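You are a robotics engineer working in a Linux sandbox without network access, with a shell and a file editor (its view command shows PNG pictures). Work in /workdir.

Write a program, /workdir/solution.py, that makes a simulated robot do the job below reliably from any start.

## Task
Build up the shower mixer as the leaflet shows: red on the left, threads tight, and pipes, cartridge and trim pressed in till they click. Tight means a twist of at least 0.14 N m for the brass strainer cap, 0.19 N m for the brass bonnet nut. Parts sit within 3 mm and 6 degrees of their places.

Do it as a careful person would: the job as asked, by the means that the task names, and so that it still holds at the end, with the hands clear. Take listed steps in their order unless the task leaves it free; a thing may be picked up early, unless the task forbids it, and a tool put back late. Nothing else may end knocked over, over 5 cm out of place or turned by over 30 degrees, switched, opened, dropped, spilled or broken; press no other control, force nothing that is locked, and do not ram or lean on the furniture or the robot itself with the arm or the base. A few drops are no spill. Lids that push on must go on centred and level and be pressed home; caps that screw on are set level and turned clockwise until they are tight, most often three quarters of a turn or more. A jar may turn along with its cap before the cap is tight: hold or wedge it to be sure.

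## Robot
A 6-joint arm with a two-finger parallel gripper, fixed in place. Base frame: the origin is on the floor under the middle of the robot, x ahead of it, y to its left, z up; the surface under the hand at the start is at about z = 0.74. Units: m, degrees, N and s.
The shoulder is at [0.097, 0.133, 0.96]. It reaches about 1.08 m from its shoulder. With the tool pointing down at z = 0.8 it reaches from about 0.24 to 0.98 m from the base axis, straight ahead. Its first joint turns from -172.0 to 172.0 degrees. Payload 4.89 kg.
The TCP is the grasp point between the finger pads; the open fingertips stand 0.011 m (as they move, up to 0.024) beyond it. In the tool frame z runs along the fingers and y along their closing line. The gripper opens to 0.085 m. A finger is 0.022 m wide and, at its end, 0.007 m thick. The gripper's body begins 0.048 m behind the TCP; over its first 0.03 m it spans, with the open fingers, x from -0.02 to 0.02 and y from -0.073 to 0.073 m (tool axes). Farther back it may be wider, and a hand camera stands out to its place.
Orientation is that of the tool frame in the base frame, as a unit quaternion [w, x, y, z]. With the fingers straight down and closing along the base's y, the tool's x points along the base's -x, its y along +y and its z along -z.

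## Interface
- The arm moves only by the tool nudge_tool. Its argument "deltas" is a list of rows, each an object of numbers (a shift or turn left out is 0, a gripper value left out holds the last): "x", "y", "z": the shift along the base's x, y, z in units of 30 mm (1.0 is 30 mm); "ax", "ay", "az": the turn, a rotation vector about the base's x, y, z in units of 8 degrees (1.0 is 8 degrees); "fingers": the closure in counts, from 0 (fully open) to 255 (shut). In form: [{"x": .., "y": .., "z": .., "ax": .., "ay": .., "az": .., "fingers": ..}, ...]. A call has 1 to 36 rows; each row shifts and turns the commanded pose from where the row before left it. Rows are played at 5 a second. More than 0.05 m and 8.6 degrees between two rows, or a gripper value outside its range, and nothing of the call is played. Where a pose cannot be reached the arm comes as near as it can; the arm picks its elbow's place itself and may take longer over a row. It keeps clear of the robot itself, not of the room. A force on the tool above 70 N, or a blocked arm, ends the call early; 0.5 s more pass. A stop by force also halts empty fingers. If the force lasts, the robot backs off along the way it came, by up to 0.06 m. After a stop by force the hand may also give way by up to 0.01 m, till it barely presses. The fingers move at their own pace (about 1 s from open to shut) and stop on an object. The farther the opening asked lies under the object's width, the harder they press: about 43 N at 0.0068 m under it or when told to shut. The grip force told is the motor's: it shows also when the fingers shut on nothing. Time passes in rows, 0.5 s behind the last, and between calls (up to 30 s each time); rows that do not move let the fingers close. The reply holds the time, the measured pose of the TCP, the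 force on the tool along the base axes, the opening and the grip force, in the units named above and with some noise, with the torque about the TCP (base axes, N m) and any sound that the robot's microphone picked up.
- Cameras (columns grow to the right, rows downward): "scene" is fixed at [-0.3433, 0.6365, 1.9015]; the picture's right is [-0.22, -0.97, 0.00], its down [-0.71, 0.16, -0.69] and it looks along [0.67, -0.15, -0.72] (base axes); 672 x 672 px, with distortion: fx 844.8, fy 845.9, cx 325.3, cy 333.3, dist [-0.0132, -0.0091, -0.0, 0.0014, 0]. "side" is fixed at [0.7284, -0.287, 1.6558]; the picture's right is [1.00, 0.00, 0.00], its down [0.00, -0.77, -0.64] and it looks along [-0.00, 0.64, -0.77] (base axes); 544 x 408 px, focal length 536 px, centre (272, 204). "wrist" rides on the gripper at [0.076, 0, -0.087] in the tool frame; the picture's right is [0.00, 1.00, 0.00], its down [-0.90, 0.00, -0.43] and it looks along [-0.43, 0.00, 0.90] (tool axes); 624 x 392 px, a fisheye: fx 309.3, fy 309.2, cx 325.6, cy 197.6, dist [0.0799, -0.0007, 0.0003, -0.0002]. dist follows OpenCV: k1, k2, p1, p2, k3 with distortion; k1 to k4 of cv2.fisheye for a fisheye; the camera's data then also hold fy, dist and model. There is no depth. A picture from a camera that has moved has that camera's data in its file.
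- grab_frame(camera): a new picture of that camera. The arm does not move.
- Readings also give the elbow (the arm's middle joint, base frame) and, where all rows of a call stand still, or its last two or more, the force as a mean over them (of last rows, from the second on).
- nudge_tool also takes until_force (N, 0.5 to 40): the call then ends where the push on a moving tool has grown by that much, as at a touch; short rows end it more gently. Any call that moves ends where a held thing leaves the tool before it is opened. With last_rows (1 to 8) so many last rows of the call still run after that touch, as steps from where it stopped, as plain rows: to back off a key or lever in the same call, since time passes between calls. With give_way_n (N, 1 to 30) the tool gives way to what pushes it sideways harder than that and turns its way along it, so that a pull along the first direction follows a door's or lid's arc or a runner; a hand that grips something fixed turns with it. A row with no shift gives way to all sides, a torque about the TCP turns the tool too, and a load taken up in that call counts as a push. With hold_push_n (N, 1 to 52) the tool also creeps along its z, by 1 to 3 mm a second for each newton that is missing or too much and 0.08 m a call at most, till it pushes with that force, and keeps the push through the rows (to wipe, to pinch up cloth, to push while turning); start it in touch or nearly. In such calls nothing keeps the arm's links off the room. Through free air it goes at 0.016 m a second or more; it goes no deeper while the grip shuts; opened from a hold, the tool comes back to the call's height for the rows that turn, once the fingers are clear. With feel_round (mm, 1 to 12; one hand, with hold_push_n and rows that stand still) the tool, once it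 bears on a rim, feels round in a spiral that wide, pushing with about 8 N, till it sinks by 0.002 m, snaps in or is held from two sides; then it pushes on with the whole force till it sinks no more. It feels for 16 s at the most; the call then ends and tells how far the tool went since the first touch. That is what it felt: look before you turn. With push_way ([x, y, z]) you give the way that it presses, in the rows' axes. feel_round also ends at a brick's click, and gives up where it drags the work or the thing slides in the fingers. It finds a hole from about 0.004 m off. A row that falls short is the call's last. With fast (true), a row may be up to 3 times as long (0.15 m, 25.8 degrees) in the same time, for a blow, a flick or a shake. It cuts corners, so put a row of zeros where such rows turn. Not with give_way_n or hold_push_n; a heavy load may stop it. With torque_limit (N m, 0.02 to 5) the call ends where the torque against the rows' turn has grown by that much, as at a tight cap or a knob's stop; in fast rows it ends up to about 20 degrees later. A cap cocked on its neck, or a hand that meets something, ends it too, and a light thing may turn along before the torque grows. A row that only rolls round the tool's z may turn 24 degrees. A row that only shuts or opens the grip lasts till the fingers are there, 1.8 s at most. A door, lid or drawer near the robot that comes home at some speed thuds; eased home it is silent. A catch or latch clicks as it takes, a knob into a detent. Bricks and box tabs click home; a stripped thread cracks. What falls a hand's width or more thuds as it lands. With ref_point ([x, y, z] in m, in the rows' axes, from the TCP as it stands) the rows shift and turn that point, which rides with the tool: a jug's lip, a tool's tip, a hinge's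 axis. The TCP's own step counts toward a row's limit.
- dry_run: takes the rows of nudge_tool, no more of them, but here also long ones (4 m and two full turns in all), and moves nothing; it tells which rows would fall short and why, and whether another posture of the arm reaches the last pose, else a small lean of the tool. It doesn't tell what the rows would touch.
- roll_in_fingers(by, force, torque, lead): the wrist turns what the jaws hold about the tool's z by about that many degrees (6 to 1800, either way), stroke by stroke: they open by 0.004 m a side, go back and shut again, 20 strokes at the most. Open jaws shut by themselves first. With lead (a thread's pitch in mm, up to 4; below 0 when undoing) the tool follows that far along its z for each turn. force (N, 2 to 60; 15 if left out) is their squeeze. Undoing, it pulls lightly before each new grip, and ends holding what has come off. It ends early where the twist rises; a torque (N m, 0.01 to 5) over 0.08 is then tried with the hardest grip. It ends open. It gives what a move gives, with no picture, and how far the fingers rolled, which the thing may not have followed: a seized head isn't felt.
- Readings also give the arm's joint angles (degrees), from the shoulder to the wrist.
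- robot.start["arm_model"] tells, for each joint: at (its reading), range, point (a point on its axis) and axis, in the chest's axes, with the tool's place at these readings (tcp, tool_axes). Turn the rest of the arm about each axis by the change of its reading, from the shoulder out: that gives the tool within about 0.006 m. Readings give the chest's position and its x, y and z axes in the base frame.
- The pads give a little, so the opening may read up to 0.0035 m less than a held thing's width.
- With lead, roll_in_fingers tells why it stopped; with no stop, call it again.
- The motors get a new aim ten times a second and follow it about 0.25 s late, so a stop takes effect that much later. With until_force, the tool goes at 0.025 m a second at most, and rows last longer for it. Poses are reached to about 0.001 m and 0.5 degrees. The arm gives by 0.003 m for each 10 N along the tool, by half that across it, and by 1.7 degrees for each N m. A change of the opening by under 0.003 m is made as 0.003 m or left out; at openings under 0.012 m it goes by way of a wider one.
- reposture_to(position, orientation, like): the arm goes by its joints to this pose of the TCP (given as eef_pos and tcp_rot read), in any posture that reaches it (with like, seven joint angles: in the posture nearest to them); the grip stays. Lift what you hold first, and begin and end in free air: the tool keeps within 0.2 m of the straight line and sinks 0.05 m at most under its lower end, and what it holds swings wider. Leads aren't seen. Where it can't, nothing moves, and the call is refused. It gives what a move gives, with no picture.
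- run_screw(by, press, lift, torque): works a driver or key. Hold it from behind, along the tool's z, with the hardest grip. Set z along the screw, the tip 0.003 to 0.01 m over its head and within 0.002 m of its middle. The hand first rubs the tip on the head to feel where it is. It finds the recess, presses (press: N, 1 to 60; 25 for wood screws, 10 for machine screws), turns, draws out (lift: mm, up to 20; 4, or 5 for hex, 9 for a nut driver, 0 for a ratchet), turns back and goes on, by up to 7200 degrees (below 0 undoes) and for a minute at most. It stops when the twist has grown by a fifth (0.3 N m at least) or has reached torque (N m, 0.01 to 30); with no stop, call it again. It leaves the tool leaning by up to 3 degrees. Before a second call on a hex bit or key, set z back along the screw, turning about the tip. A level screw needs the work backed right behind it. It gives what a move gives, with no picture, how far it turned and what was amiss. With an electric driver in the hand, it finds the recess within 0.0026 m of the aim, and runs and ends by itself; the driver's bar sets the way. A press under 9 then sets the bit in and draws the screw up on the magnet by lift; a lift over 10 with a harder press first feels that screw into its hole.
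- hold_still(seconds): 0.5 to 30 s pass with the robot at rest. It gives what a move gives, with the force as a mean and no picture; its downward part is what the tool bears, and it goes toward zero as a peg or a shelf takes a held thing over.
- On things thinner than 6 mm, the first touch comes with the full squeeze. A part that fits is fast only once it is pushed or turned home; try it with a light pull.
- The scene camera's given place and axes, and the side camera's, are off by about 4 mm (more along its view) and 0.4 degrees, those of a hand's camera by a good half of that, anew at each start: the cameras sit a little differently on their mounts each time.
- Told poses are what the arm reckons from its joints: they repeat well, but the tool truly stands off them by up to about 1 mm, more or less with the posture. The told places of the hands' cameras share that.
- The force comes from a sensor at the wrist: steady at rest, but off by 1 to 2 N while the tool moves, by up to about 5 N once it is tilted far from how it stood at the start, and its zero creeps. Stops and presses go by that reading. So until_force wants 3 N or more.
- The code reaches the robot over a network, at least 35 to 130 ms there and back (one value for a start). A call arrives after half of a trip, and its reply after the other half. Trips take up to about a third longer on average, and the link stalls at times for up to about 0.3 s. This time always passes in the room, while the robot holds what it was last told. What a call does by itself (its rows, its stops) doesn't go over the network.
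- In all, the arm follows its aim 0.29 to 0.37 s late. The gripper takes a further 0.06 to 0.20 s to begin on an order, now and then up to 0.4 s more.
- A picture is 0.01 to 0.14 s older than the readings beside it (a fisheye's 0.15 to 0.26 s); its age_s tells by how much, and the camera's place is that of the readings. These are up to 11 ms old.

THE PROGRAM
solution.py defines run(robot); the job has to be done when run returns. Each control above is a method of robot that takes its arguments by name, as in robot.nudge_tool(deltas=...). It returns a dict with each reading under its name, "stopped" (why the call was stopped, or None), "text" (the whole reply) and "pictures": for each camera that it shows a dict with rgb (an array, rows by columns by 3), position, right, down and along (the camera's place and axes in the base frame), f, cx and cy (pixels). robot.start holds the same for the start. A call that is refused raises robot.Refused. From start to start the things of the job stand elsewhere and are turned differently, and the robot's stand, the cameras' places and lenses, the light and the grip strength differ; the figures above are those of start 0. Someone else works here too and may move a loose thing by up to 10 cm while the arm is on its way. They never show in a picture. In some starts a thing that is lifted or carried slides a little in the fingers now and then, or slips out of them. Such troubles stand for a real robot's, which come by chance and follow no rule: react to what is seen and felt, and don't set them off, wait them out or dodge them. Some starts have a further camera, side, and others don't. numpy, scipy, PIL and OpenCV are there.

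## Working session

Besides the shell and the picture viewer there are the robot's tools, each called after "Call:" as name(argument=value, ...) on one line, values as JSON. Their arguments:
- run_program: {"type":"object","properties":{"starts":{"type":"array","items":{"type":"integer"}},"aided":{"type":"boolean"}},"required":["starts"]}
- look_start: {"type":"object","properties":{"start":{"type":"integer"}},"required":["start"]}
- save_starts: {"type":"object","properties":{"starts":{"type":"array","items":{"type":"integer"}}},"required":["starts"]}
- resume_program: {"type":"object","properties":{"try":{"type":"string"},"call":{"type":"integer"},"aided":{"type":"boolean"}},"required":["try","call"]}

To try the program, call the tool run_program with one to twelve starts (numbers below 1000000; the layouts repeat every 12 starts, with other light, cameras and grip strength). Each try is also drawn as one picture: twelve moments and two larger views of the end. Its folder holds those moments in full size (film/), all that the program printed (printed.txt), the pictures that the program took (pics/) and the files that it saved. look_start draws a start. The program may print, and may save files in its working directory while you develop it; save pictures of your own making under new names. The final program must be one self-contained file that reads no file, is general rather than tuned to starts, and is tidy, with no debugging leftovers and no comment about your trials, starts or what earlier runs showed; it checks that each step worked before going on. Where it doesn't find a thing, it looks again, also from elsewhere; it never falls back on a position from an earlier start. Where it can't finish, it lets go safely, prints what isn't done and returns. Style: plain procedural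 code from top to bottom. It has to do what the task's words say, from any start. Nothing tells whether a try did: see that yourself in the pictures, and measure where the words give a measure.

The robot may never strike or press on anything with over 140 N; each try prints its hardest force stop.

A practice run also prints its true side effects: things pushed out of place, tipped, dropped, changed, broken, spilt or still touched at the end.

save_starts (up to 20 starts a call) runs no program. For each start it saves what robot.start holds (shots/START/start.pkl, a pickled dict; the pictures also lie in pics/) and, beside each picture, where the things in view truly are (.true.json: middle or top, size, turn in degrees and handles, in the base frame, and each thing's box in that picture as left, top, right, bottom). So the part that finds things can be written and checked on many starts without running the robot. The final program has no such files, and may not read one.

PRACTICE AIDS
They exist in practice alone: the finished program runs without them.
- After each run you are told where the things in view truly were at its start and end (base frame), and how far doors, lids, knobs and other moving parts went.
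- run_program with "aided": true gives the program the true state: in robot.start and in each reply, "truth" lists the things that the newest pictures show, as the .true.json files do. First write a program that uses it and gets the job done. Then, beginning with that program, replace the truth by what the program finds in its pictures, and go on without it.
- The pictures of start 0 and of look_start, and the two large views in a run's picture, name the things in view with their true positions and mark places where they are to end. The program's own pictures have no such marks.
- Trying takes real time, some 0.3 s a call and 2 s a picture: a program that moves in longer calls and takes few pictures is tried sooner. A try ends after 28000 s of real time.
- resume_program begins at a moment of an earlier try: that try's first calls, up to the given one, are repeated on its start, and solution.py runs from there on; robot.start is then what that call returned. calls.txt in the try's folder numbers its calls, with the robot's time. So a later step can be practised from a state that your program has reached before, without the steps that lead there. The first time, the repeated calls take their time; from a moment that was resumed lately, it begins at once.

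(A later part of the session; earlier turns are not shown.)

```bash
cd /workdir/dev; cat c_vis.py d_arm.py
```

```text
LENS_AXES = frame(np.array([0.0, 1.0, 0.0]), [-0.4305, 0, 0.9026])
NOMINAL_MOUNT = pose([0.076, 0, -0.087], LENS_AXES)


EDGE = 0.035


def ramp(v, zero, one):
    return np.clip((v - zero) / (one - zero), 0, 1)


def prepared(pic):
    """Rates each pixel's colour against that of the table's wood, which takes out the light and the colour cast."""
    pic = dict(pic, clear=np.pad(np.ones(np.subtract(pic["rgb"].shape[:2], 6), np.float32), 3))
    pic["smooth"] = cv2.GaussianBlur(pic["rgb"].astype(np.float32), (0, 0), 0.6)
    logs = np.log(pic["smooth"] + 10)
    a, b, light = logs[..., 0] - logs[..., 1], logs[..., 2] - logs[..., 1], logs.mean(-1)
    wood = (a > 0.1) & (a < 0.5) & (b < -0.2) & (b > -0.6) & (light > 4.2)
    a, b, light = (v - np.median(v[wood]) for v in (a, b, light))
    blue = ramp(b, 0.55, 0.8)
    grey = ramp(b, 0.1, 0.22) * ramp(a, 0.03, -0.06) * (1 - blue)
    brass, dark = ramp(b, -0.2, -0.4), ramp(light, -0.5, -1.3)
    pic["tints"] = {
        "brass": brass,
        "red": ramp(a, 0.25, 0.5) * ramp(b, -0.15, 0.05),
        "blue": blue,
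        "grey": grey,
        "white": grey * ramp(light, -0.15, 0.1),
        "dark": dark,
        "chrome": np.maximum(grey, ramp(light, -0.7, -1.1) * (1 - brass) * (1 - blue)),
    }
    return pic


def mounted(pic, mount):
    """The picture with its camera placed by the tool's pose and the camera's mount."""
    m = pic["tool"] @ mount
    return dict(pic, position=m[:3, 3], right=m[:3, 0], down=m[:3, 1], along=m[:3, 2])


def sample(image, pixels):
    px = np.asarray(pixels, np.float32)
    return cv2.remap(image, px[..., 0], px[..., 1], cv2.INTER_LINEAR)


def outline(pic, solid):
    """Points along the outline of a convex solid as the camera sees it, with their outward normals in the picture."""
    sight = solid - pic["position"]
    local = sight @ frame(pic["right"], sight.mean(0))
    corners = solid[cv2.convexHull((local[:, :2] / local[:, 2:]).astype(np.float32), returnPoints=False)[:, 0]]
    corners = np.vstack([corners, corners[:1]])
    way = np.r_[0, np.cumsum(np.linalg.norm(np.diff(project(pic, corners), axis=0), axis=1))]
    at = np.linspace(0, way[-1], int(np.clip(way[-1] / 3, 8, 200)) + 1)[:-1] + 0.7
    points, ahead = (np.column_stack([np.interp(s, way, c, period=way[-1]) for c in corners.T]) for s in (at, at + 0.3))
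    px = project(pic, points)
    normals = unit(project(pic, ahead) - px + 1e-9)[:, ::-1] * (1, -1)
    return points, normals * np.sign(np.sum(normals * (px - px.mean(0))))


def find_edges(pic, px, normals, tint, reach):
    """Seeks along each normal for the sharpest edge that has the tint on its inner side, or for any clear edge."""
    steps = np.arange(-reach - 2.5, reach + 2.6, 0.5)
    line = px[:, None] + normals[:, None] * steps[:, None]
    sideways = normals[:, None, ::-1] * (1, -1)
    colour = sum(sample(pic["smooth"], line + k * sideways) for k in (-1, 0, 1)) / 3
    slope = np.linalg.norm(colour[:, 2:] - colour[:, :-2], axis=-1)[:, 3:-3]
    before, here, after = slope[:, :-2], slope[:, 1:-1], slope[:, 2:]
    if tint:
        inside = sample(pic["tints"][tint], line)
        fall = (inside[:, :-8] - inside[:, 8:])[:, 1:-1]
    else:
        fall = 1.0 * (here > EDGE * (np.linalg.norm(colour, axis=-1)[:, 5:-5] + 40))
    merit = np.sqrt(here) * fall * ((here >= before) & (here >= after) & (here > 3) & (fall > 0.15))
    pick = np.arange(len(px)), merit.argmax(1)
    bend = np.minimum(before[pick] - 2 * here[pick] + after[pick], -1e-6)
    offset = steps[5:-5][pick[1]] + 0.25 * (before[pick] - after[pick]) / bend
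    return px + normals * offset[:, None], merit[pick] > 0


def hidden(points, eye, hulls):
    """Which of the points lie behind one of the hulls, as seen from the eye."""
    between = points[:, None] + unit(eye - points)[:, None] * np.array([[2], [4], [7], [11], [17], [26]]) * MM
    return sum((np.max(between @ faces[:, :3].T + faces[:, 3], -1) < -0.0004).sum(1) for faces in hulls) > 0


def fit_outline(pics, looks, guess, slack, reaches=(5, 3, 2, 1.5), bulk=(), mount=None):
    """Shifts and turns a pose, within the slack (mm, degrees), until the outlines lie on edges in the pictures.

    Tells the pose, the share of the outline's points that lie on edges, and their number. Given the camera's mount,
    it corrects that too.
    """
    slack = np.r_[np.multiply(slack[:3], MM), slack[3:], [0] * 6 if mount is None else [0.003] * 3 + [0.5] * 3]
    free, hulls = slack > 0, [ConvexHull(solid).equations for solid in bulk]

    def unpack(x):
        change = np.zeros(12)
        change[free] = x * slack[free]
        if mount is None:
            return changed(guess, change[:6]), None, pics
        new_mount = changed(mount, change[6:])
        return changed(guess, change[:6]), new_mount, [mounted(pic, new_mount) for pic in pics]

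    def misses(x):
        where, _, views = unpack(x)
        return np.concatenate([np.sum((project(view, apply(where, points)) - edges) * normals, 1)
                               for view, (points, edges, normals) in zip(views, matches)])

    x = np.zeros(free.sum())
    for reach in reaches:
        where, _, views = unpack(x)
        matches, in_sight, back = [], 0, np.linalg.inv(where)
        for view in views:
            found = []
            for tint, solid in looks:
                points, normals = outline(view, apply(where, solid))
                px, points = project(view, points), apply(back, points)
                edges, ok = find_edges(view, px, normals, tint, reach)
                seen = (sample(view["clear"], px[None])[0] > 0.99) > hidden(points, apply(back, view["position"]), hulls)
                in_sight += seen.sum()
                found.append((points[ok & seen], edges[ok & seen], normals[ok & seen]))
            matches.append([np.vstack(column) for column in zip(*found)])
        for _ in range(4):
            miss = misses(x)
            slopes = np.column_stack([(misses(x + 0.001 * e) - miss) / 0.001 for e in np.eye(len(x))])
            weight = 1 / (1 + (3 * miss / reach) ** 2)
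            x = x - np.linalg.solve(slopes.T * weight @ slopes + np.eye(len(x)), slopes.T * weight @ miss + x)
    (where, new_mount, _), hits = unpack(x), np.sum(abs(misses(x)) < 0.8)
    return {"pose": where, "quality": hits / max(in_sight, 30), "hits": hits, "points": in_sight, "mount": new_mount}


def marks_seen(name, poses, pic):
    """How clearly the picture shows the part's marks where each of these poses would have them."""
    def seen(image, points):
        return sample(image, project(pic, [apply(where, points) for where in poses]))

    if name == "plate":
        return np.mean([seen(pic["tints"][tint], dot) for tint, dot in DOTS], (0, 2))
    light = np.log(pic["smooth"][..., 0] + 30)
    if name == "lever":
        bevels = [seen(light, HANDLE + 0.0054 * side) - seen(light, HANDLE + 0.003 * side) for side in (ACROSS, -ACROSS)]
        return np.median(bevels, 2).min(0)
    rims = [seen(light, STRIPE @ turn(UP, 18 * side)) - seen(light, STRIPE @ turn(UP, 6 * side)) for side in (1, -1)]
    facing = [where[:3, 0] @ heading(bearing(pic["position"] - where[:3, 3])) > 0.5 for where in poses]
    return np.mean(rims, 2).min(0) * facing


def skew_of(name, where, pics):
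    """By how many degrees the pictures show the cartridge, the plate or the lever to be turned from this pose."""
    yaws = np.arange(-180, 180, 0.5)
    scores = sum(marks_seen(name, [where @ twist(yaw) for yaw in yaws], pic) for pic in pics)
    best = yaws[scores.argmax()]
    weights = np.maximum(scores - 0.7 * scores.max(), 0) * (abs(wrap(yaws - best)) < 15)
    return best + np.average(wrap(yaws - best), weights=weights) if scores.max() > 0.14 else 0


def without(pic, solids):
    """The picture with the pixels that these solids cover left out."""
    clear = pic["clear"].copy()
    for solid in solids:
        if np.all(unit(solid - pic["position"]) @ pic["along"] > 0.1):
            cv2.fillPoly(clear, [project(pic, outline(pic, solid)[0]).round().astype(np.int32)], 0)
    return dict(pic, clear=cv2.erode(clear, np.ones((3, 3), np.uint8)))


def new_plan(pics, origin, half_x, half_y, cell=0.002):
    """A map of the surface round the origin, on which the pictures are laid level by level."""
    xs, ys = (np.arange(-round(half / cell), round(half / cell) + 1) * cell for half in (half_x, half_y))
    places = apply(origin, np.dstack(np.meshgrid(xs, ys, [0.0], indexing="ij")))
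    return {"pics": pics, "origin": origin, "cell": cell, "places": places, "levels": {}}


def plan_view(plan, tint, height):
    """A tint on a level, seen from above: the mean over the pictures. What lies on that level comes out sharp."""
    level = round(height / 0.004) * 0.004
    if level not in plan["levels"]:
        points, total, weights = plan["places"] + level * UP, 0, 1e-3
        for pic in plan["pics"]:
            px, sight = project(pic, points), points - pic["position"]
            weight = (sample(pic["clear"], px) * (sight[..., 2] ** 2 / np.sum(sight ** 2, -1)) ** 2).astype(np.float32)
            total, weights = total + weight * np.array([sample(t, px) for t in pic["tints"].values()]), weights + weight
        plan["levels"][level] = dict(zip(plan["pics"][0]["tints"], total / weights))
    return plan["levels"][level][tint]


def stencil(solid, hole, cell):
    """Weights that take the mean inside a solid's footprint, less the mean over a band round it."""
    fine, middle = cell / 3, int((abs(solid[:, :2]).max() + 0.008) / cell) * 3 + 4
    inside = np.zeros((2 * middle + 1,) * 2, np.uint8)
    cv2.fillConvexPoly(inside, cv2.convexHull((solid[:, 1::-1] / fine + middle).round().astype(np.int32)), 1)
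    if hole:
        cv2.circle(inside, (middle, middle), round(hole / fine), 0, -1)
    gap = cv2.distanceTransform(1 - inside, cv2.DIST_L2, 5) * fine
    band = (gap > 0.002) & (gap < 0.006)
    weights = (inside / inside.sum() - band / band.sum()).astype(np.float32)
    return 9 * cv2.resize(weights, None, fx=1 / 3, fy=1 / 3, interpolation=cv2.INTER_AREA)


def match(plan, name, options, count=1, within=math.inf):
    """The best places on the map for a thing in any of these stances, as pairs of a score (0 to 1) and a pose."""
    best, which = np.full(plan["places"].shape[:2], -1.0), 0
    for k, stance in enumerate(options):
        scores = []
        for tint, solid in looks_of(name, stance):
            solid = apply(stance, solid)
            flat_top = abs(stance[2, 2]) > 0.9 and np.ptp(solid[:, 2]) < 0.032
            view = plan_view(plan, tint, solid[:, 2].max() if flat_top else solid[:, 2].mean())
            hole = HOLES.get(name, 0) * MM * (stance[2, 2] > 0.9 and not scores)
            scores.append(cv2.filter2D(view, -1, stencil(solid, hole, plan["cell"])))
        score = (np.mean(scores, 0) + np.min(scores, 0)) / 2
        best, which = np.maximum(best, score), np.where(score > best, k, which)
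    found = []
    best[np.linalg.norm(plan["places"] - plan["origin"][:3, 3], axis=-1) > within] = -1
    for _ in range(count):
        at = np.unravel_index(best.argmax(), best.shape)
        found.append((best[at], pose(plan["places"][at], plan["origin"][:3, :3]) @ options[which[at]]))
        best[np.linalg.norm(plan["places"] - plan["places"][at], axis=-1) < 0.014] = -1
    return found


# The arm. ARM holds its measures, its last reply, the tool's pose as read and as commanded, and the part in the hand.

ARM = {"held": None, "clicks": 0}
FULL_OPEN = 0.0853
GIVE = 0.0004
ROLL_LIMIT = 166


class Setback(Exception):
    """A step went otherwise than planned."""


def note(reply):
    w, x, y, z = reply["tcp_rot"]
    ARM.update(reply=reply, tool=pose(reply["eef_pos"], Rotation.from_quat([x, y, z, w]).as_matrix()))
    ARM["clicks"] += any(word in row for row in reply["text"].split("\n") if "heard" in row for word in ("snap", "click"))
    part = ARM["held"]
    if part and (reply["opening"] < part["width"] - 0.006 or "left the tool" in (reply["stopped"] or "")):
        ARM.update(held=None, slipped=True, aim=ARM["tool"])
        raise Setback(f"the {part['name']} slipped out of the fingers")
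    return reply


def connect(robot):
    """Takes the arm's measures from its model and notes where it stands."""
    model = robot.start["arm_model"]
    base, _, shoulder, elbow, wrist, hand, flange = np.array(model["point"], float)
    across = np.array(model["axis"][1])
    ARM.update(robot=robot, mount=NOMINAL_MOUNT, base=base + robot.start["chest position"],
               offset=(hand - base) @ across, link=abs((flange - hand) @ model["axis"][5]),
               stem=(model["tcp"] - hand) @ model["axis"][6], upper=np.linalg.norm(np.cross(elbow - shoulder, across)),
               fore=np.linalg.norm(np.cross(wrist - elbow, across)))
    note(robot.start)
    ARM["aim"] = ARM["tool"]


def wrist_of(place, z):
    """For a TCP and a tool axis: the wrist's three centres, and the tool's x when the last joint reads zero."""
    hand = place - ARM["stem"] * z
    out = hand - ARM["base"]
    across = heading(bearing(out) + math.degrees(math.acos(min(ARM["offset"] / math.hypot(*out[:2]), 1))))
    link = unit(np.cross(z, across))
    knee = hand - ARM["link"] * link
    return [hand, knee, knee - ARM["offset"] * across], -link


def spare_reach(tool):
    """How far the arm is from full stretch, and from folding against its own body."""
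    hand, _, wrist = np.subtract(wrist_of(tool[:3, 3], tool[:3, 2])[0], ARM["base"])
    nearest = np.interp(bearing(hand), (40, 55, 95, 135), (0.28, 0.39, 0.41, 0.53))
    return min(ARM["upper"] + ARM["fore"] - 0.008 - np.linalg.norm(wrist), math.hypot(*hand[:2]) - nearest)


def easier(place):
    """The level direction in which the reach gets easier."""
    out = place - ARM["base"]
    return heading(bearing(out)) * (1 if math.hypot(*out[:2]) < 0.6 else -1)


def roll_of(tool):
    zero = wrist_of(tool[:3, 3], tool[:3, 2])[1]
    return math.degrees(math.atan2(np.cross(zero, tool[:3, 0]) @ tool[:3, 2], zero @ tool[:3, 0]))


def rolled(place, z, roll):
    z = unit(z)
    return pose(place, frame(turn(z, roll) @ wrist_of(place, z)[1], z))


def within_reach(tool):
    way = easier(tool[:3, 3])
    for _ in range(100):
        if spare_reach(tool) >= 0:
            break
        tool = shifted(tool, 0.003 * way)
    return tool


def arm_points(tool):
    """Points on the underside of the wrist and the forearm."""
    centres = wrist_of(tool[:3, 3], tool[:3, 2])[0]
    back = ARM["base"] - centres[2]
    span = np.linalg.norm(back)
    rise = math.acos(min((ARM["fore"] ** 2 + span ** 2 - ARM["upper"] ** 2) / (2 * ARM["fore"] * span), 1))
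    centres.append(centres[2] + ARM["fore"] * turn(np.cross(back, UP), math.degrees(rise)) @ unit(back))
    spine = np.vstack([np.linspace(a, b, n) for a, b, n in zip(centres, centres[1:], (4, 4, 10))])
    return (spine[:, None] + np.vstack([disc(45, -30, n=8), [0, 0, -0.055]])).reshape(-1, 3)


def tip(opening):
    """How far the fingertips stand beyond the TCP."""
    return np.interp(opening, [0.018, 0.031, 0.045, 0.0585, 0.072, 0.0853], [24.3, 23.7, 21.9, 19.5, 16, 11.1]) * MM


def finger_solids(opening):
    half, end = opening / 2 / MM, tip(opening) / MM
    pad = box((-11, 11), (half, half + 7.5), (end - 38, end))
    knuckle = np.vstack([box((-14, 14), (half + 1, half + 13), [end - 33]),
                         box((-19.5, 19.5), (half - 2, half + 27), [end - 48]),
                         box((-16, 16), (8, 62 + 0.16 * half), (-58 - 0.5 * half, -88))])
    return [solid * (1, side, 1) for solid in (pad, knuckle) for side in (1, -1)]


@functools.lru_cache(maxsize=None)
def hand_points(opening):
    housing = [drum((38, -78), (44, -130), n=12), box((-58, 100), (-25, 25), (-78, -125))]
    return np.vstack([cloud(finger_solids(opening), 0.005), cloud(housing, 0.009)])


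def apart(a, b):
    return np.linalg.norm(a[:3, 3] - b[:3, 3]), np.linalg.norm(rotvec(b[:3, :3] @ a[:3, :3].T))


def line(start, goal, step=0.045, turn_step=8.0):
    """The poses of a straight move."""
    change = np.r_[goal[:3, 3] - start[:3, 3], rotvec(goal[:3, :3] @ start[:3, :3].T)]
    distance, angle = apart(start, goal)
    n = max(1, math.ceil(distance / step), math.ceil(angle / turn_step))
    return [changed(start, change * k / n) for k in range(1, n + 1)]


def follow(path, opening=None, **options):
    """Plays the poses as rows. Tells whether they ran to their end."""
    for first in range(0, len(path), 36):
        rows = []
        for goal in path[first:first + 36]:
            shift, spin = goal[:3, 3] - ARM["aim"][:3, 3], rotvec(goal[:3, :3] @ ARM["aim"][:3, :3].T)
            rows.append(dict(zip(("x", "y", "z", "ax", "ay", "az"), np.r_[shift / 0.03, spin / 8].round(5).tolist())))
            if opening is not None:
                rows[-1]["fingers"] = float(np.clip(255 * (1 - opening / FULL_OPEN), 0, 255))
            ARM["aim"] = goal
        reply = note(ARM["robot"].nudge_tool(deltas=rows, **options))
        if reply["stopped"] or "out of reach" in reply["text"]:
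            ARM["aim"] = ARM["tool"]
            return False
    return True


def move(goal, step=0.045, **options):
    return follow(line(ARM["aim"], goal, step) + [goal], **options)


def advance(shift, step=0.015, **options):
    return move(shifted(ARM["aim"], shift), step, **options)


def spin(angle, step=23, **options):
    """Rolls the tool about its own axis; pointing down, a positive angle is clockwise."""
    count = max(math.ceil(abs(angle) / step), 1)
    return follow([ARM["aim"] @ twist(angle * (k + 1) / count) for k in range(count)], **options)


def settle(goal, within=0.0004, tries=7, way=-UP):
    """Goes to a pose and corrects what the joints leave over; they only answer to steps of about a millimetre."""
    if max(np.divide(apart(ARM["aim"], goal), (0.0001, 0.05))) > 1:
        move(goal, 0.01)
    for k in range(tries):
        distance, angle = apart(ARM["tool"], goal)
        if distance > 0.01 or angle > 5:
            raise Setback("the hand did not get to its place")
        if distance < within * (1 + 0.1 * k) and angle < 0.45:
            break
        miss = np.r_[goal[:3, 3] - ARM["tool"][:3, 3], rotvec(goal[:3, :3] @ ARM["tool"][:3, :3].T)]
        ARM["aim"] = changed(goal, -miss * (1 if distance > 0.001 or angle > 0.45 else 0.6))
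        follow([shifted(goal, -0.002 * way), goal, goal])


def set_fingers(opening):
    return follow([ARM["aim"]] * 2, opening=opening)


def force():
    """The mean force on the tool at rest."""
    return np.array(note(ARM["robot"].hold_still(seconds=0.5))["mean force"])


def ease(way, tare):
    """Backs off until the tool barely pushes."""
    for _ in range(4):
        push = (tare - force()) @ way
        ARM["aim"] = ARM["tool"]
        if push < 3:
            break
        advance(-way * push * GIVE)


def take_picture():
    """A picture from the hand's camera, without the pixels that the fingers cover."""
    pic = prepared(ARM["robot"].grab_frame(camera="wrist")["pictures"]["wrist"])
    pic["tool"] = pose(ARM["tool"][:3, 3], camera_axes(pic).T @ LENS_AXES.T)
    fingers = [apply(pic["tool"], solid) for solid in finger_solids(ARM["reply"]["opening"])]
    return without(mounted(pic, ARM["mount"]), fingers)
```

```bash
cd /workdir/dev; cat e_world.py
```

```text
# The table. WORLD holds the poses of the body and the leaflet, and the loose and the fitted parts with theirs.
# A loose part is "sure" once it is known which way up it rests.

WORLD = {"body": None, "leaflet": None, "plate's rest": [], "loose": [], "fitted": [], "steps": [],
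         "false finds": [], "failed holds": [], "in doubt": True}
CELL, MAP_CORNER, MAP_SHAPE = 0.001, np.array([-0.5, -1.2]), (2400, 1900)


def solids_of(parts):
    return [apply(part["pose"], solid) for part in parts for solid in BULK[part["name"]]]


def middle_of(part):
    return apply(part["pose"], centre_of(part["name"]))


def bottom_of(part):
    return np.vstack(solids_of([part]))[:, 2].min()


def gap(a, b):
    """The level distance of two points."""
    return math.hypot(*(a - b)[:2])


def is_standing(part):
    return tilt_of(part["pose"]) < 25


def drop_from_list(part):
    WORLD["loose"] = [other for other in WORLD["loose"] if other is not part]


def mixer_solids():
    return [apply(WORLD["body"], solid) for solid in CASTING + POSTS + [s for _, s in LABELS]] + solids_of(WORLD["fitted"])


def obstacles(*leaving_out):
    leaflet = [] if WORLD["leaflet"] is None else [apply(WORLD["leaflet"], solid) for solid in LEAFLET]
    loose = [part for part in WORLD["loose"] if not any(part is other for other in leaving_out)]
    return [apply(WORLD["body"], BLOCK)] + mixer_solids() + leaflet + solids_of(loose)


def cells(points):
    return np.clip((points[..., :2] - MAP_CORNER) / CELL, 0, np.subtract(MAP_SHAPE[::-1], 1)).round().astype(np.int32)


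def relief(solids, margin):
    """Two maps: how high and how low these solids reach, each grown by the margin."""
    maps = np.full((2, *MAP_SHAPE), TABLE - MM, np.float32)
    for layer, sign in zip(maps, (1, -1)):
        for solid in sorted(solids, key=lambda points: np.max(sign * points[:, 2])):
            corners, level = cv2.convexHull(cells(solid)), sign * (np.max(sign * solid[:, 2]) + margin)
            cv2.fillConvexPoly(layer, corners, level)
            cv2.polylines(layer, [corners], True, level, max(2 * round(margin / CELL), 1))
    return maps


def sunk(points, heights):
    """How far the deepest of the points lies under the top of things; less than zero where all are above."""
    at = cells(points)
    return np.max(heights[0, at[..., 1], at[..., 0]] - points[..., 2])


def struck(points, heights):
    """The share of the points that lie in something. Those under an overhang are free."""
    at, z = cells(points), points[..., 2]
    top, underside = heights[:, at[..., 1], at[..., 0]]
    return np.mean((z < top) & (z > underside) | (z < TABLE - MM))


def load_points(opening):
    """The hand and what it holds, in the tool's frame."""
    part, hand = ARM["held"], hand_points(round(opening, 3))
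    return np.vstack([hand, apply(part["grip"], cloud(BULK[part["name"]]))]) if part else hand


def travel(goal, opening=None):
    """Goes to the goal just over everything in the way; lower and slower with a part in the hand."""
    start, (margin, stride) = ARM["aim"], (0.014, 0.024) if ARM["held"] else (0.025, 0.048)
    points = np.vstack([load_points(ARM["reply"]["opening"]), load_points(opening or ARM["reply"]["opening"])])
    ends, (distance, angle) = [np.r_[m[:3, 3], m[:3, 2], roll_of(m)] for m in (start, goal)], apart(start, goal)
    count = 2 + int(max(abs(ends[1][6] - ends[0][6]) / 7.5, distance / (0.8 * stride), angle / 7))
    marks = [within_reach(rolled(v[:3], v[3:6], v[6])) for v in np.linspace(*ends, count)]
    floor = np.maximum(relief(obstacles(), margin), TABLE + 0.8 * margin)
    needs = np.array([m[2, 3] + max(sunk(np.vstack([apply(m, points), arm_points(m)]), floor), 0) for m in marks])
    steps = np.arange(count)
    levels = np.max(needs - 0.022 * np.maximum(abs(steps[:, None] - steps) - 1, 0), 1)
    marks = [start] + [within_reach(pose(at_height(m[:3, 3], z), m[:3, :3])) for m, z in zip(marks, levels)] + [goal]
    path = [m for a, b in zip(marks, marks[1:]) for m in line(a, b, stride, 8.4)]
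    if not follow(path + [goal] * 2, opening=opening):
        raise Setback("the arm was stopped on its way")


def view_pose(target, height, roll, slant=14):
    """A tool pose from which the camera, this high over the target, sees it at this slant."""
    z, sight = -UP, turn(ACROSS, -slant)[:, 2]
    for _ in range(40):
        tool = rolled(target, z, roll)
        along = tool[:3, :3] @ sight
        tool = shifted(tool, along * height / along[2] - tool[:3, :3] @ NOMINAL_MOUNT[:3, 3])
        if spare_reach(tool) > 0.01 or z[2] > -0.75:
            break
        z = unit(z - 0.03 * easier(target))
    return tool


def look_from(tool):
    """Takes a picture from this pose, or from over it where something is in the way."""
    points = np.vstack([apply(tool, hand_points(FULL_OPEN)), arm_points(tool)])
    travel(within_reach(shifted(tool, UP * max(sunk(points, relief(obstacles(), 0.025)), 0))), FULL_OPEN)
    return take_picture()


def measure_body(guess):
    """Looks into the body from four sides, which tells its pose and how the camera sits on the hand."""
    WORLD["body"] = guess
    pics = [look_from(pose(guess[:3, 3] + 0.16 * UP, frame(guess[:3, :3] @ heading(side), -UP)))
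            for side in (150, -130, -50, 30)]
    body = match(new_plan(pics, guess, 0.14, 0.11), "ports", [twist(yaw) for yaw in range(-8, 9)])[0][1]
    looks = LOOKS["ports"] + [("dark", post) for post in POSTS]
    found = fit_outline(pics, looks, body, (5, 5, 0, 0, 0, 3), (8, 5, 3, 2, 1.5), mount=NOMINAL_MOUNT)
    if found["quality"] > 0.35:
        WORLD["body"], ARM["mount"] = found["pose"], found["mount"]
    return found["quality"] > 0.35


def find_body():
    pics = [prepared(pic) for camera, pic in ARM["robot"].start["pictures"].items() if camera == "scene"]
    for attempt in range(3):
        plan = new_plan(pics, pose((0.5, 0, TABLE)), 0.55, 0.8, 0.004)
        if measure_body(match(plan, "body", [twist(yaw) for yaw in range(0, 360, 4)])[0][1]):
            return True
        pics = [look_from(view_pose(at_height(0.65 * heading(side), TABLE), 0.5, 30 * attempt))
                for side in (-30, 0, 30, 60, 90)]
    return False


def edges_of(name):
    return LOOKS[name] if name == "plate" else [(None, solid) for solid in BULK[name] + RIMS.get(name, [])]


def refine(part, pics, reaches=(5, 3, 2, 1.5)):
    """Fits a resting part's outline to the pictures. Tells which share of the outline was seen."""
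    name, tilt = part["name"], tilt_of(part["pose"])
    has_yaw = name in ("cap", "plate", "lever") or 25 < tilt < 155
    slack = (3, 3, *((4, 4, 4) if name == "plate" else (0.5 * (tilt > 25), 0, 0)), 4 * has_yaw)
    if name in ("sleeve", "lever") and not is_standing(part):
        found = fit_outline(pics, edges_of(name), part["pose"], slack, reaches, BULK[name])
    else:
        found = fit_outline(pics, looks_of(name, part["pose"]), part["pose"], slack, reaches)
        if found["quality"] > 0.25 and name == "lever":
            found = fit_outline(pics, edges_of(name), found["pose"], (2, 2, 0, 0, 0, 3), (4, 3, 2), BULK[name])
    if found["quality"] > 0.25:
        part["pose"] = found["pose"]
    return found["quality"]


def way_of(name):
    return next(step["way"] for step in WORLD["steps"] if step["name"] == name)


def set_pose(part, where):
    """A pipe's ends look alike: it is taken to lie the way round in which it is fitted, till it fails to click."""
    reverse = "pipe" in part["name"] and where[:3, 2] @ way_of(part["name"]) < 0
    part["pose"] = where @ END_FOR_END if reverse else where


def is_still_there(part, plan):
    name = part["name"]
    stance = resting(name, plan["origin"][:3, :3].T @ part["pose"][:3, :3])
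    return any(score > 0.5 * par_of(name, stance) and gap(apply(where, centre_of(name)), middle_of(part)) < 0.008
               for score, where in match(plan, name, [stance], 6))


def identify(pics, wanted, least):
    """Finds the wanted parts: the best matches first, and no doubtful one where another thing is."""
    pics, first = [without(pic, mixer_solids()) for pic in pics], WORLD["leaflet"] is None
    plans = [new_plan(pics, WORLD["body"], 0.62, 0.38)]
    WORLD["loose"], wanted = [part for part in WORLD["loose"] if is_still_there(part, plans[0])], list(wanted)
    if first:
        behind = new_plan(pics, WORLD["body"] @ pose((0, 0.25, 0)), 0.4, 0.15)
        WORLD["leaflet"] = match(behind, "leaflet", [twist(yaw) for yaw in range(-20, 21, 2)])[0][1]
    else:
        known = solids_of(WORLD["loose"]) + [apply(WORLD["leaflet"], solid) for solid in LEAFLET]
        pics = [without(pic, known) for pic in pics]
        plans = [new_plan(pics, WORLD["body"], 0.62, 0.38),
                 new_plan(pics, shifted(WORLD["body"], BLOCK[-1, 2] * UP), *BLOCK[-1, :2])]
    for part in WORLD["loose"]:
        wanted.remove(part["name"])
    found = []
    for name, plan in itertools.product(sorted(set(wanted)), plans):
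        options = [stance for tilt in TILTS[name][:1 if first else None] for stance in stances(name, tilt)]
        for score, where in match(plan, name, options, 8):
            part = {"name": name, "pose": where, "sure": first}
            doubts = sum(other == name and gap(place, middle_of(part)) < 0.02 for other, place in WORLD["false finds"])
            found.append((score / par_of(name, where) - 0.3 * doubts, part))
    for rating, part in sorted(found, key=lambda entry: -entry[0]):
        name, middle = part["name"], middle_of(part)
        if name not in wanted or rating < least or any(gap(middle, middle_of(other)) < 0.012 for other in WORLD["loose"]):
            continue
        if rating < 0.85 and sunk(at_height(middle, bottom_of(part) + 0.01), relief(obstacles(), 0.004)) > 0:
            continue
        showing = [pic for pic in pics if sample(pic["clear"], project(pic, [[middle]]))[0, 0] > 0.5]
        refine(part, sorted(showing, key=lambda pic: np.linalg.norm(pic["position"] - middle))[:4] or pics)
        set_pose(part, part["pose"])
        wanted.remove(name)
        WORLD["loose"].append(part)
    return wanted


def survey():
    """Looks the table over for the parts not yet fitted, and again from elsewhere as long as one is missing."""
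    wanted = [step["name"] for step in WORLD["steps"][len(WORLD["fitted"]):]]
    for roll, least in ((0, 0.5), (60, 0.45), (-60, 0.4)):
        pics = [look_from(view_pose(apply(WORLD["body"], (x, y, 0)), 0.38, roll))
                for k, y in enumerate((-0.22, 0, 0.2)) for x in (-0.42, -0.14, 0.14, 0.42)[::(-1) ** k]]
        if not identify(pics, wanted, least):
            break
    WORLD["in doubt"] = False
    plates = [part["pose"][:3, 3] for part in WORLD["loose"] if part["name"] == "plate"]
    WORLD["plate's rest"] = WORLD["plate's rest"] or plates


def merit(found):
    return found["hits"] - 0.35 * found["points"]


def best_rest(name, pics, spot):
    """Tries a part in every stance round a spot. Tells the fit whose edges are best borne out by the pictures."""
    plan, fits = new_plan(pics, pose(spot), 0.1, 0.1), []
    for tilt in TILTS[name]:
        options, size = stances(name, tilt), 2 if name == "cap" and tilt != 90 else 4
        for k in range(0, len(options), size):
            guess = match(plan, name, options[k:k + size], within=0.03)[0][1]
            fits.append(fit_outline(pics, edges_of(name), guess, (4, 4, 0, 0, 0, 10), (9, 6, 4, 2), BULK[name]))
    fits.sort(key=merit)
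    leaning = [fit_outline(pics, edges_of(name), found["pose"], (4, 4, 4, 10, 10, 10), (9, 6, 4, 2), BULK[name])
               for found in fits[-4:]]
    return max(fits[-1], *leaning, key=lambda found: merit(found) + 0.15 * found["points"] * (found is fits[-1]))


def examine(part):
    """Looks at a part closely from four sides, to make sure that it is there and to tell how it rests."""
    name, middle, rolls = part["name"], middle_of(part), (-135, -45, 45, 135)
    rolls = sorted(rolls, key=lambda roll: roll * -np.sign(roll_of(ARM["aim"]) or 1))
    pics = [without(look_from(view_pose(middle, 0.17, roll, 30)), mixer_solids()) for roll in rolls]
    on_block = np.all(abs(apply(np.linalg.inv(WORLD["body"]), middle)[:2]) < BLOCK[-1, :2])
    found = best_rest(name, pics, at_height(middle, TABLE + on_block * BLOCK[-1, 2]))
    if found["quality"] < 0.4:
        drop_from_list(part)
        WORLD["false finds"].append((name, middle))
        WORLD["in doubt"] = True
        return
    set_pose(part, found["pose"])
    if name == "cartridge" and is_standing(part):
        refine(part, pics)
        part["pose"] = part["pose"] @ twist(skew_of(name, part["pose"], pics))
    part["sure"] = True
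```

```bash
cd /workdir/dev; cat f_handle.py
```

```text
# Taking parts and putting them down. A hold is the tool's pose in the part's frame; a grip is its inverse.

# The width of each part where it is taken, and how high on a standing part the fingertips come.
WIDTHS = {"strainer": 15, "cap": 35, "red pipe": 15, "blue pipe": 15, "cartridge": 17, "nut": 44, "ring": 30,
          "sleeve": 50, "plate": 56, "lever": 42, "button": 26}
FINGERTIPS = {"strainer": 31, "cap": 12, "cartridge": 60, "nut": 4, "ring": 2, "sleeve": 42, "plate": 10, "lever": 12,
              "button": 8}
# Where along its axis a part is taken when it lies, the best place first, and when it stands on its head.
ALONG = {"strainer": (36, 28), "cap": (18,), "red pipe": (40, 30, 50, 20, 70), "blue pipe": (40, 30, 50, 20, 70),
         "cartridge": (69,), "nut": (15, 9), "ring": (14, 6), "sleeve": (50, 30), "lever": (-3,), "button": (14,)}
ALONG_ON_HEAD = {"strainer": 8, "cap": 8, "nut": 4, "lever": 3, "button": 3}
TORQUES = {"cap": 0.21, "nut": 0.28}
PLAY = 0.011
STAND_OFF = pose((0, 0, -0.06))
PITCHES = (0, 14, -14, 27, -27, 40, -40, 50, -50)
MARGINS = (0.002, 0.004, 0.008, 0.014)


def pinch(name, point, floor, side, pitch=0):
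    """The tool's pose with the pads' ends round a point, but not under the floor, and with the camera on this side."""
    axes, end = frame(heading(side), -UP) @ turn(ACROSS, pitch), tip(WIDTHS[name] * MM)
    place = point - (end - 0.006) * axes[:, 2]
    return pose(at_height(place, max(place[2], floor - end * axes[2, 2] + 0.011 * abs(axes[2, 0]))), axes)


def holds(part):
    """All the ways to take a part, each with a cost and with whether the part can be fitted so."""
    name, where, found = part["name"], part["pose"], []
    for pitch in PITCHES:
        if is_standing(part):
            for side in range(-180, 180, 15):
                off = abs(wrap(side, 180))
                if name == "lever" and off > 45:
                    continue
                in_sight = {"lever": off <= 30, "plate": off <= 45, "cartridge": abs(side) <= 45}.get(name, True)
                cost = {"lever": off / 15 + 4 * (abs(side) > 90), "plate": off / 15, "cartridge": abs(side) / 10}.get(name, 0)
                hold = pinch(name, np.zeros(3), FINGERTIPS[name] * MM, side, pitch)
                found.append((cost + abs(pitch) / 8, hold, in_sight and not pitch))
                for aside in () if pitch else (-5, 5, -8, 8):
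                    ready = in_sight and name not in TORQUES and abs(aside) < 6
                    found.append((cost + abs(aside) / 2, hold @ pose((aside * MM, 0, 0)), ready))
            continue
        if tilt_of(where) < 155:
            places, sides = ALONG[name], (bearing(where[:3, 2]), bearing(-where[:3, 2]))
        else:
            places = [ALONG_ON_HEAD.get(name, 8)]
            sides = bearing(where[:3, 1]) + np.arange(0, 360, {"lever": 180, "cap": 30}.get(name, 15))
        for (k, along), side in itertools.product(enumerate(places), sides):
            tool = pinch(name, apply(where, along * MM * UP), bottom_of(part) + 0.002, side, pitch)
            found.append((2 * k + abs(pitch) / 8, np.linalg.inv(where) @ tool, "pipe" in name and along <= 50 and not pitch))
    return found


def crowding(tool, opening, maps):
    """How tight it is for the hand to come in to this pose: 0 with room to spare, infinite where it cannot."""
    back = tool @ STAND_OFF
    spare = min(spare_reach(tool), spare_reach(back))
    if spare < 0 or max(abs(roll_of(tool)), abs(roll_of(back))) > ROLL_LIMIT or not is_from_above(tool):
        return math.inf
    hand = apply(tool, hand_points(round(opening, 3)))
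    if struck(hand, maps[0]) or sunk(np.vstack([arm_points(tool), arm_points(back)]), maps[-1]) > 0:
        return math.inf
    swept = np.vstack([hand - k * 0.02 * tool[:3, 2] for k in range(4)])
    touched = sum(struck(swept, heights) > 0 for heights in maps)
    return (0, 2, 5, 12, math.inf)[touched] + 3 * (spare < 0.02)


def open_holds(part, solids=None):
    """The holds that the hand can get to, the best first."""
    maps = [relief(solids or obstacles(part), margin) for margin in MARGINS]
    found = []
    for cost, hold, ready in holds(part):
        tool = part["pose"] @ hold
        cost += crowding(tool, WIDTHS[part["name"]] * MM + PLAY, maps) + abs(roll_of(tool)) / 100
        failures = sum(max(np.divide(apart(tool, failed), (0.015, 25))) < 1 for failed in WORLD["failed holds"])
        cost += 6 * failures if failures < 3 else math.inf
        if cost < math.inf:
            found.append((cost, hold, ready))
    return sorted(found, key=lambda entry: entry[0])


def close_on(part):
    """Shuts the fingers on a part, which brings it to the middle between them."""
    width = WIDTHS[part["name"]] * MM
    if not (set_fingers(0) and width - 0.005 < ARM["reply"]["opening"] < width + 0.003):
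        raise Setback(f"the fingers did not get hold of the {part['name']}")
    grip = np.linalg.inv(ARM["tool"]) @ part["pose"]
    grip[1, 3] = 0
    ARM["held"] = dict(part, grip=grip, width=width)


def release():
    opening, ARM["held"] = ARM["held"]["width"] + PLAY, None
    set_fingers(opening)
    ARM["aim"] = ARM["tool"]


def draw_back(distance=0.06):
    move(within_reach(ARM["aim"] @ pose((0, 0, -distance))), 0.015)


def pick_up(part, hold):
    name = part["name"]
    WORLD["in doubt"], part["sure"] = True, False
    travel(part["pose"] @ hold @ STAND_OFF, WIDTHS[name] * MM + PLAY)
    if refine(part, [without(take_picture(), mixer_solids())], (6, 4, 3, 2, 1.5)) < 0.25:
        raise Setback(f"the {name} is no longer where it was")
    goal = part["pose"] @ hold
    WORLD["failed holds"].append(goal)
    settle(goal @ STAND_OFF, 0.001, 2)
    if move(goal, 0.005, until_force=7):
        settle(goal, 0.0006, 3)
    elif apart(ARM["tool"], goal)[0] > 0.003:
        raise Setback(f"the fingers met something on their way to the {name}")
    close_on(part)
    WORLD["failed holds"].pop()
    drop_from_list(part)
    lift_clear()


def lift_clear():
    """Lifts the part a little, and draws it out from under whatever overhangs it."""
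    points, heights = apply(ARM["aim"], load_points(ARM["reply"]["opening"])), relief(obstacles(), 0.004)
    shifts = [reach * heading(side) for reach in np.arange(0, 0.05, 0.004) for side in range(0, 360, 20)]
    shift = next((s for s in shifts if sunk(points + s + 0.008 * UP, heights) < 0), shifts[0])
    lifted = shifted(ARM["aim"], 0.008 * UP)
    if not follow(line(ARM["aim"], lifted, 0.004) + line(lifted, within_reach(shifted(lifted, shift)), 0.004), until_force=15):
        raise Setback(f"the {ARM['held']['name']} is caught")


def free_spots(part):
    """Places within easy reach that leave room round the part, also when the mixer is finished; the nearest first."""
    radius = np.linalg.norm(np.vstack(BULK[part["name"]]) - centre_of(part["name"]), axis=1).max()
    for room in (0.06, 0.03):
        heights = relief(obstacles(part) + solids_of(WORLD["steps"]), radius + room)
        grid = itertools.product(np.arange(-0.44, 0.45, 0.02), np.arange(-0.28, 0.15, 0.02), [0])
        spots = [spot for spot in apply(WORLD["body"], list(grid))
                 if sunk(spot, heights) < 0 and 0.46 < gap(spot, ARM["base"]) < 0.82
                 and all(gap(spot, rest) > radius + room + 0.11 for rest in WORLD["plate's rest"])]
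        if spots:
            break
    return sorted(spots, key=lambda spot: gap(spot, part["pose"][:3, 3]))[:60:10]


def stance_in_hand(name, hold, tilt):
    """How a part that is held so rests at this tilt, with the fingers level and the hand above it."""
    square = turn(UP, 90 - bearing(hold[:3, 1]))
    return resting(name, min((turn(ACROSS, angle) @ square for angle in (tilt, -tilt)), key=lambda m: m[2] @ hold[:3, 2]))


def is_from_above(tool):
    return tool[2, 2] < -0.55


def landing(part, hold, stance, spots, maps):
    """The best pose in which to put a part down in this stance, or None. A lying part must be easy to stand up."""
    name, now, opening = part["name"], part["pose"] @ hold, WIDTHS[part["name"]] * MM + PLAY
    onward = [] if "pipe" in name or not 45 < tilt_of(stance) < 135 else [
        other for _, other, _ in holds({"name": name, "pose": stance})
        if is_from_above(stance_in_hand(name, other, 30 * (name == "lever")) @ other)][:4]
    for spot in spots if is_from_above(stance @ hold) else []:
        found = []
        for yaw in range(0, 360, 20):
            where = upright(spot, yaw) @ stance
            tool, outward = where @ hold, heading(bearing(spot - ARM["base"]))
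            cost = abs(roll_of(tool) - roll_of(now)) / 40 - 3 * tool[:3, 2] @ outward + crowding(tool, opening, maps)
            if "pipe" in name:
                cost -= 30 * where[:3, 2] @ way_of(name)
            elif onward and cost < math.inf:
                cost += 2 * min(crowding(where @ other, opening, maps) for other in onward)
            found.append((cost, where))
        cost, where = min(found, key=lambda entry: entry[0])
        if cost < math.inf:
            return where
    return None


def plan_landing(part, choices):
    """One of these holds and a pose to put the part down in: as near upright as can be, and a pipe lying.

    A lever from its side is let go at a slant, from which it tips onto its foot.
    """
    name, spots, maps = part["name"], free_spots(part), [relief(obstacles(part), margin) for margin in MARGINS]
    for tilt in (90,) if "pipe" in name else (0, 30, 90, 180) if name == "lever" else (0, 90, 180):
        for hold in choices:
            where = landing(part, hold, stance_in_hand(name, hold, tilt), spots, maps)
            if where is not None:
                return hold, where
    raise Setback(f"there is no place to put the {name} down")


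def put_down(where, sure):
    part = ARM["held"]
    goal = where @ np.linalg.inv(part["grip"])
    travel(shifted(goal, 0.02 * UP))
    settle(shifted(goal, 0.02 * UP), 0.001, 2)
    tare = force()
    advance(-0.026 * UP, 0.002, until_force=4)
    ease(-UP, tare)
    shift = at_height(ARM["tool"][:3, 3] - goal[:3, 3], 0)
    release()
    WORLD["loose"].append({"name": part["name"], "pose": shifted(where, shift), "sure": sure})
    draw_back(0.07)


def lanes(part):
    """The ways in which a part can slide into the open, each with the length that takes."""
    middle, others = middle_of(part), obstacles(part)
    core = 0.7 * apply(part["pose"], cloud(BULK[part["name"]])) + 0.3 * middle
    tight, roomy = relief(others, MM), relief(others, 0.025)
    for side in bearing(part["pose"][:3, 2] + 0.01 * WORLD["body"][:3, 0]) + np.arange(0, 360, 15):
        for length in np.arange(0.01, 0.25, 0.01):
            if struck(core + length * heading(side), tight):
                break
            if length > 0.025 and sunk(at_height(middle, bottom_of(part) + 0.03) + length * heading(side), roomy) < 0:
                yield side, length
                break


def shove(part):
    """Pushes a part that the fingers cannot get round into the open with their shut tips. Tells whether it could."""
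    middle, points, found = middle_of(part), np.vstack(solids_of([part])), [(math.inf, None, None)]
    before, after = ([relief(solids, margin) for margin in MARGINS] for solids in (obstacles(), obstacles(part)))
    options = itertools.product(lanes(part), (0, -7, 7, -12, 12), range(0, 360, 90), PITCHES)
    for (side, length), aside, facing, pitch in options:
        way, axes = heading(side), frame(heading(side + facing), -UP) @ turn(ACROSS, pitch)
        behind = middle + way * (np.min((points - middle) @ way) - 0.016) + aside * MM * heading(side + 90)
        tool = pose(at_height(behind, bottom_of(part) + 0.003 + 0.011 * abs(axes[2, 0])) - tip(0) * axes[:, 2], axes)
        cost = 50 * length + abs(aside) / 4 + abs(pitch) / 4 + abs(roll_of(tool)) / 100 + crowding(tool, 0, before)
        for share in np.arange(length + 0.005, 0, -0.015):
            cost += 0 if cost == math.inf else crowding(shifted(tool, share * way), 0, after) * 0.015 / length
        found.append((cost, tool, (length + 0.005) * way))
    cost, tool, stroke = min(found, key=lambda entry: entry[0])
    if cost == math.inf:
        return False
    WORLD["in doubt"], part["sure"] = True, False
    travel(tool @ STAND_OFF, 0)
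    settle(tool @ STAND_OFF, 0.001, 2)
    if move(tool, 0.005, until_force=6):
        advance(stroke, 0.003, until_force=12)
    draw_back()
    return True


def put_aside(part):
    """Moves a part to where it is easy to take. Where the hand cannot get at it, a neighbour in the way goes first."""
    choices = open_holds(part)
    if not choices:
        near = sorted(WORLD["loose"], key=lambda other: gap(middle_of(other), middle_of(part)))[1:]
        near = [other for other in near if gap(middle_of(other), middle_of(part)) < 0.2 and open_holds(other)]
        in_the_way = [other for other in near if open_holds(part, obstacles(part, other))]
        if not in_the_way and shove(part):
            return
        if near:
            return put_aside((in_the_way or near)[0])
        part["sure"] = False
        raise Setback(f"the hand cannot get at the {part['name']}")
    hold, where = plan_landing(part, [hold for _, hold, _ in choices])
    pick_up(part, hold)
    put_down(where, is_standing(part) and part["name"] != "cartridge" or "pipe" in part["name"])
    WORLD["in doubt"] = False
```

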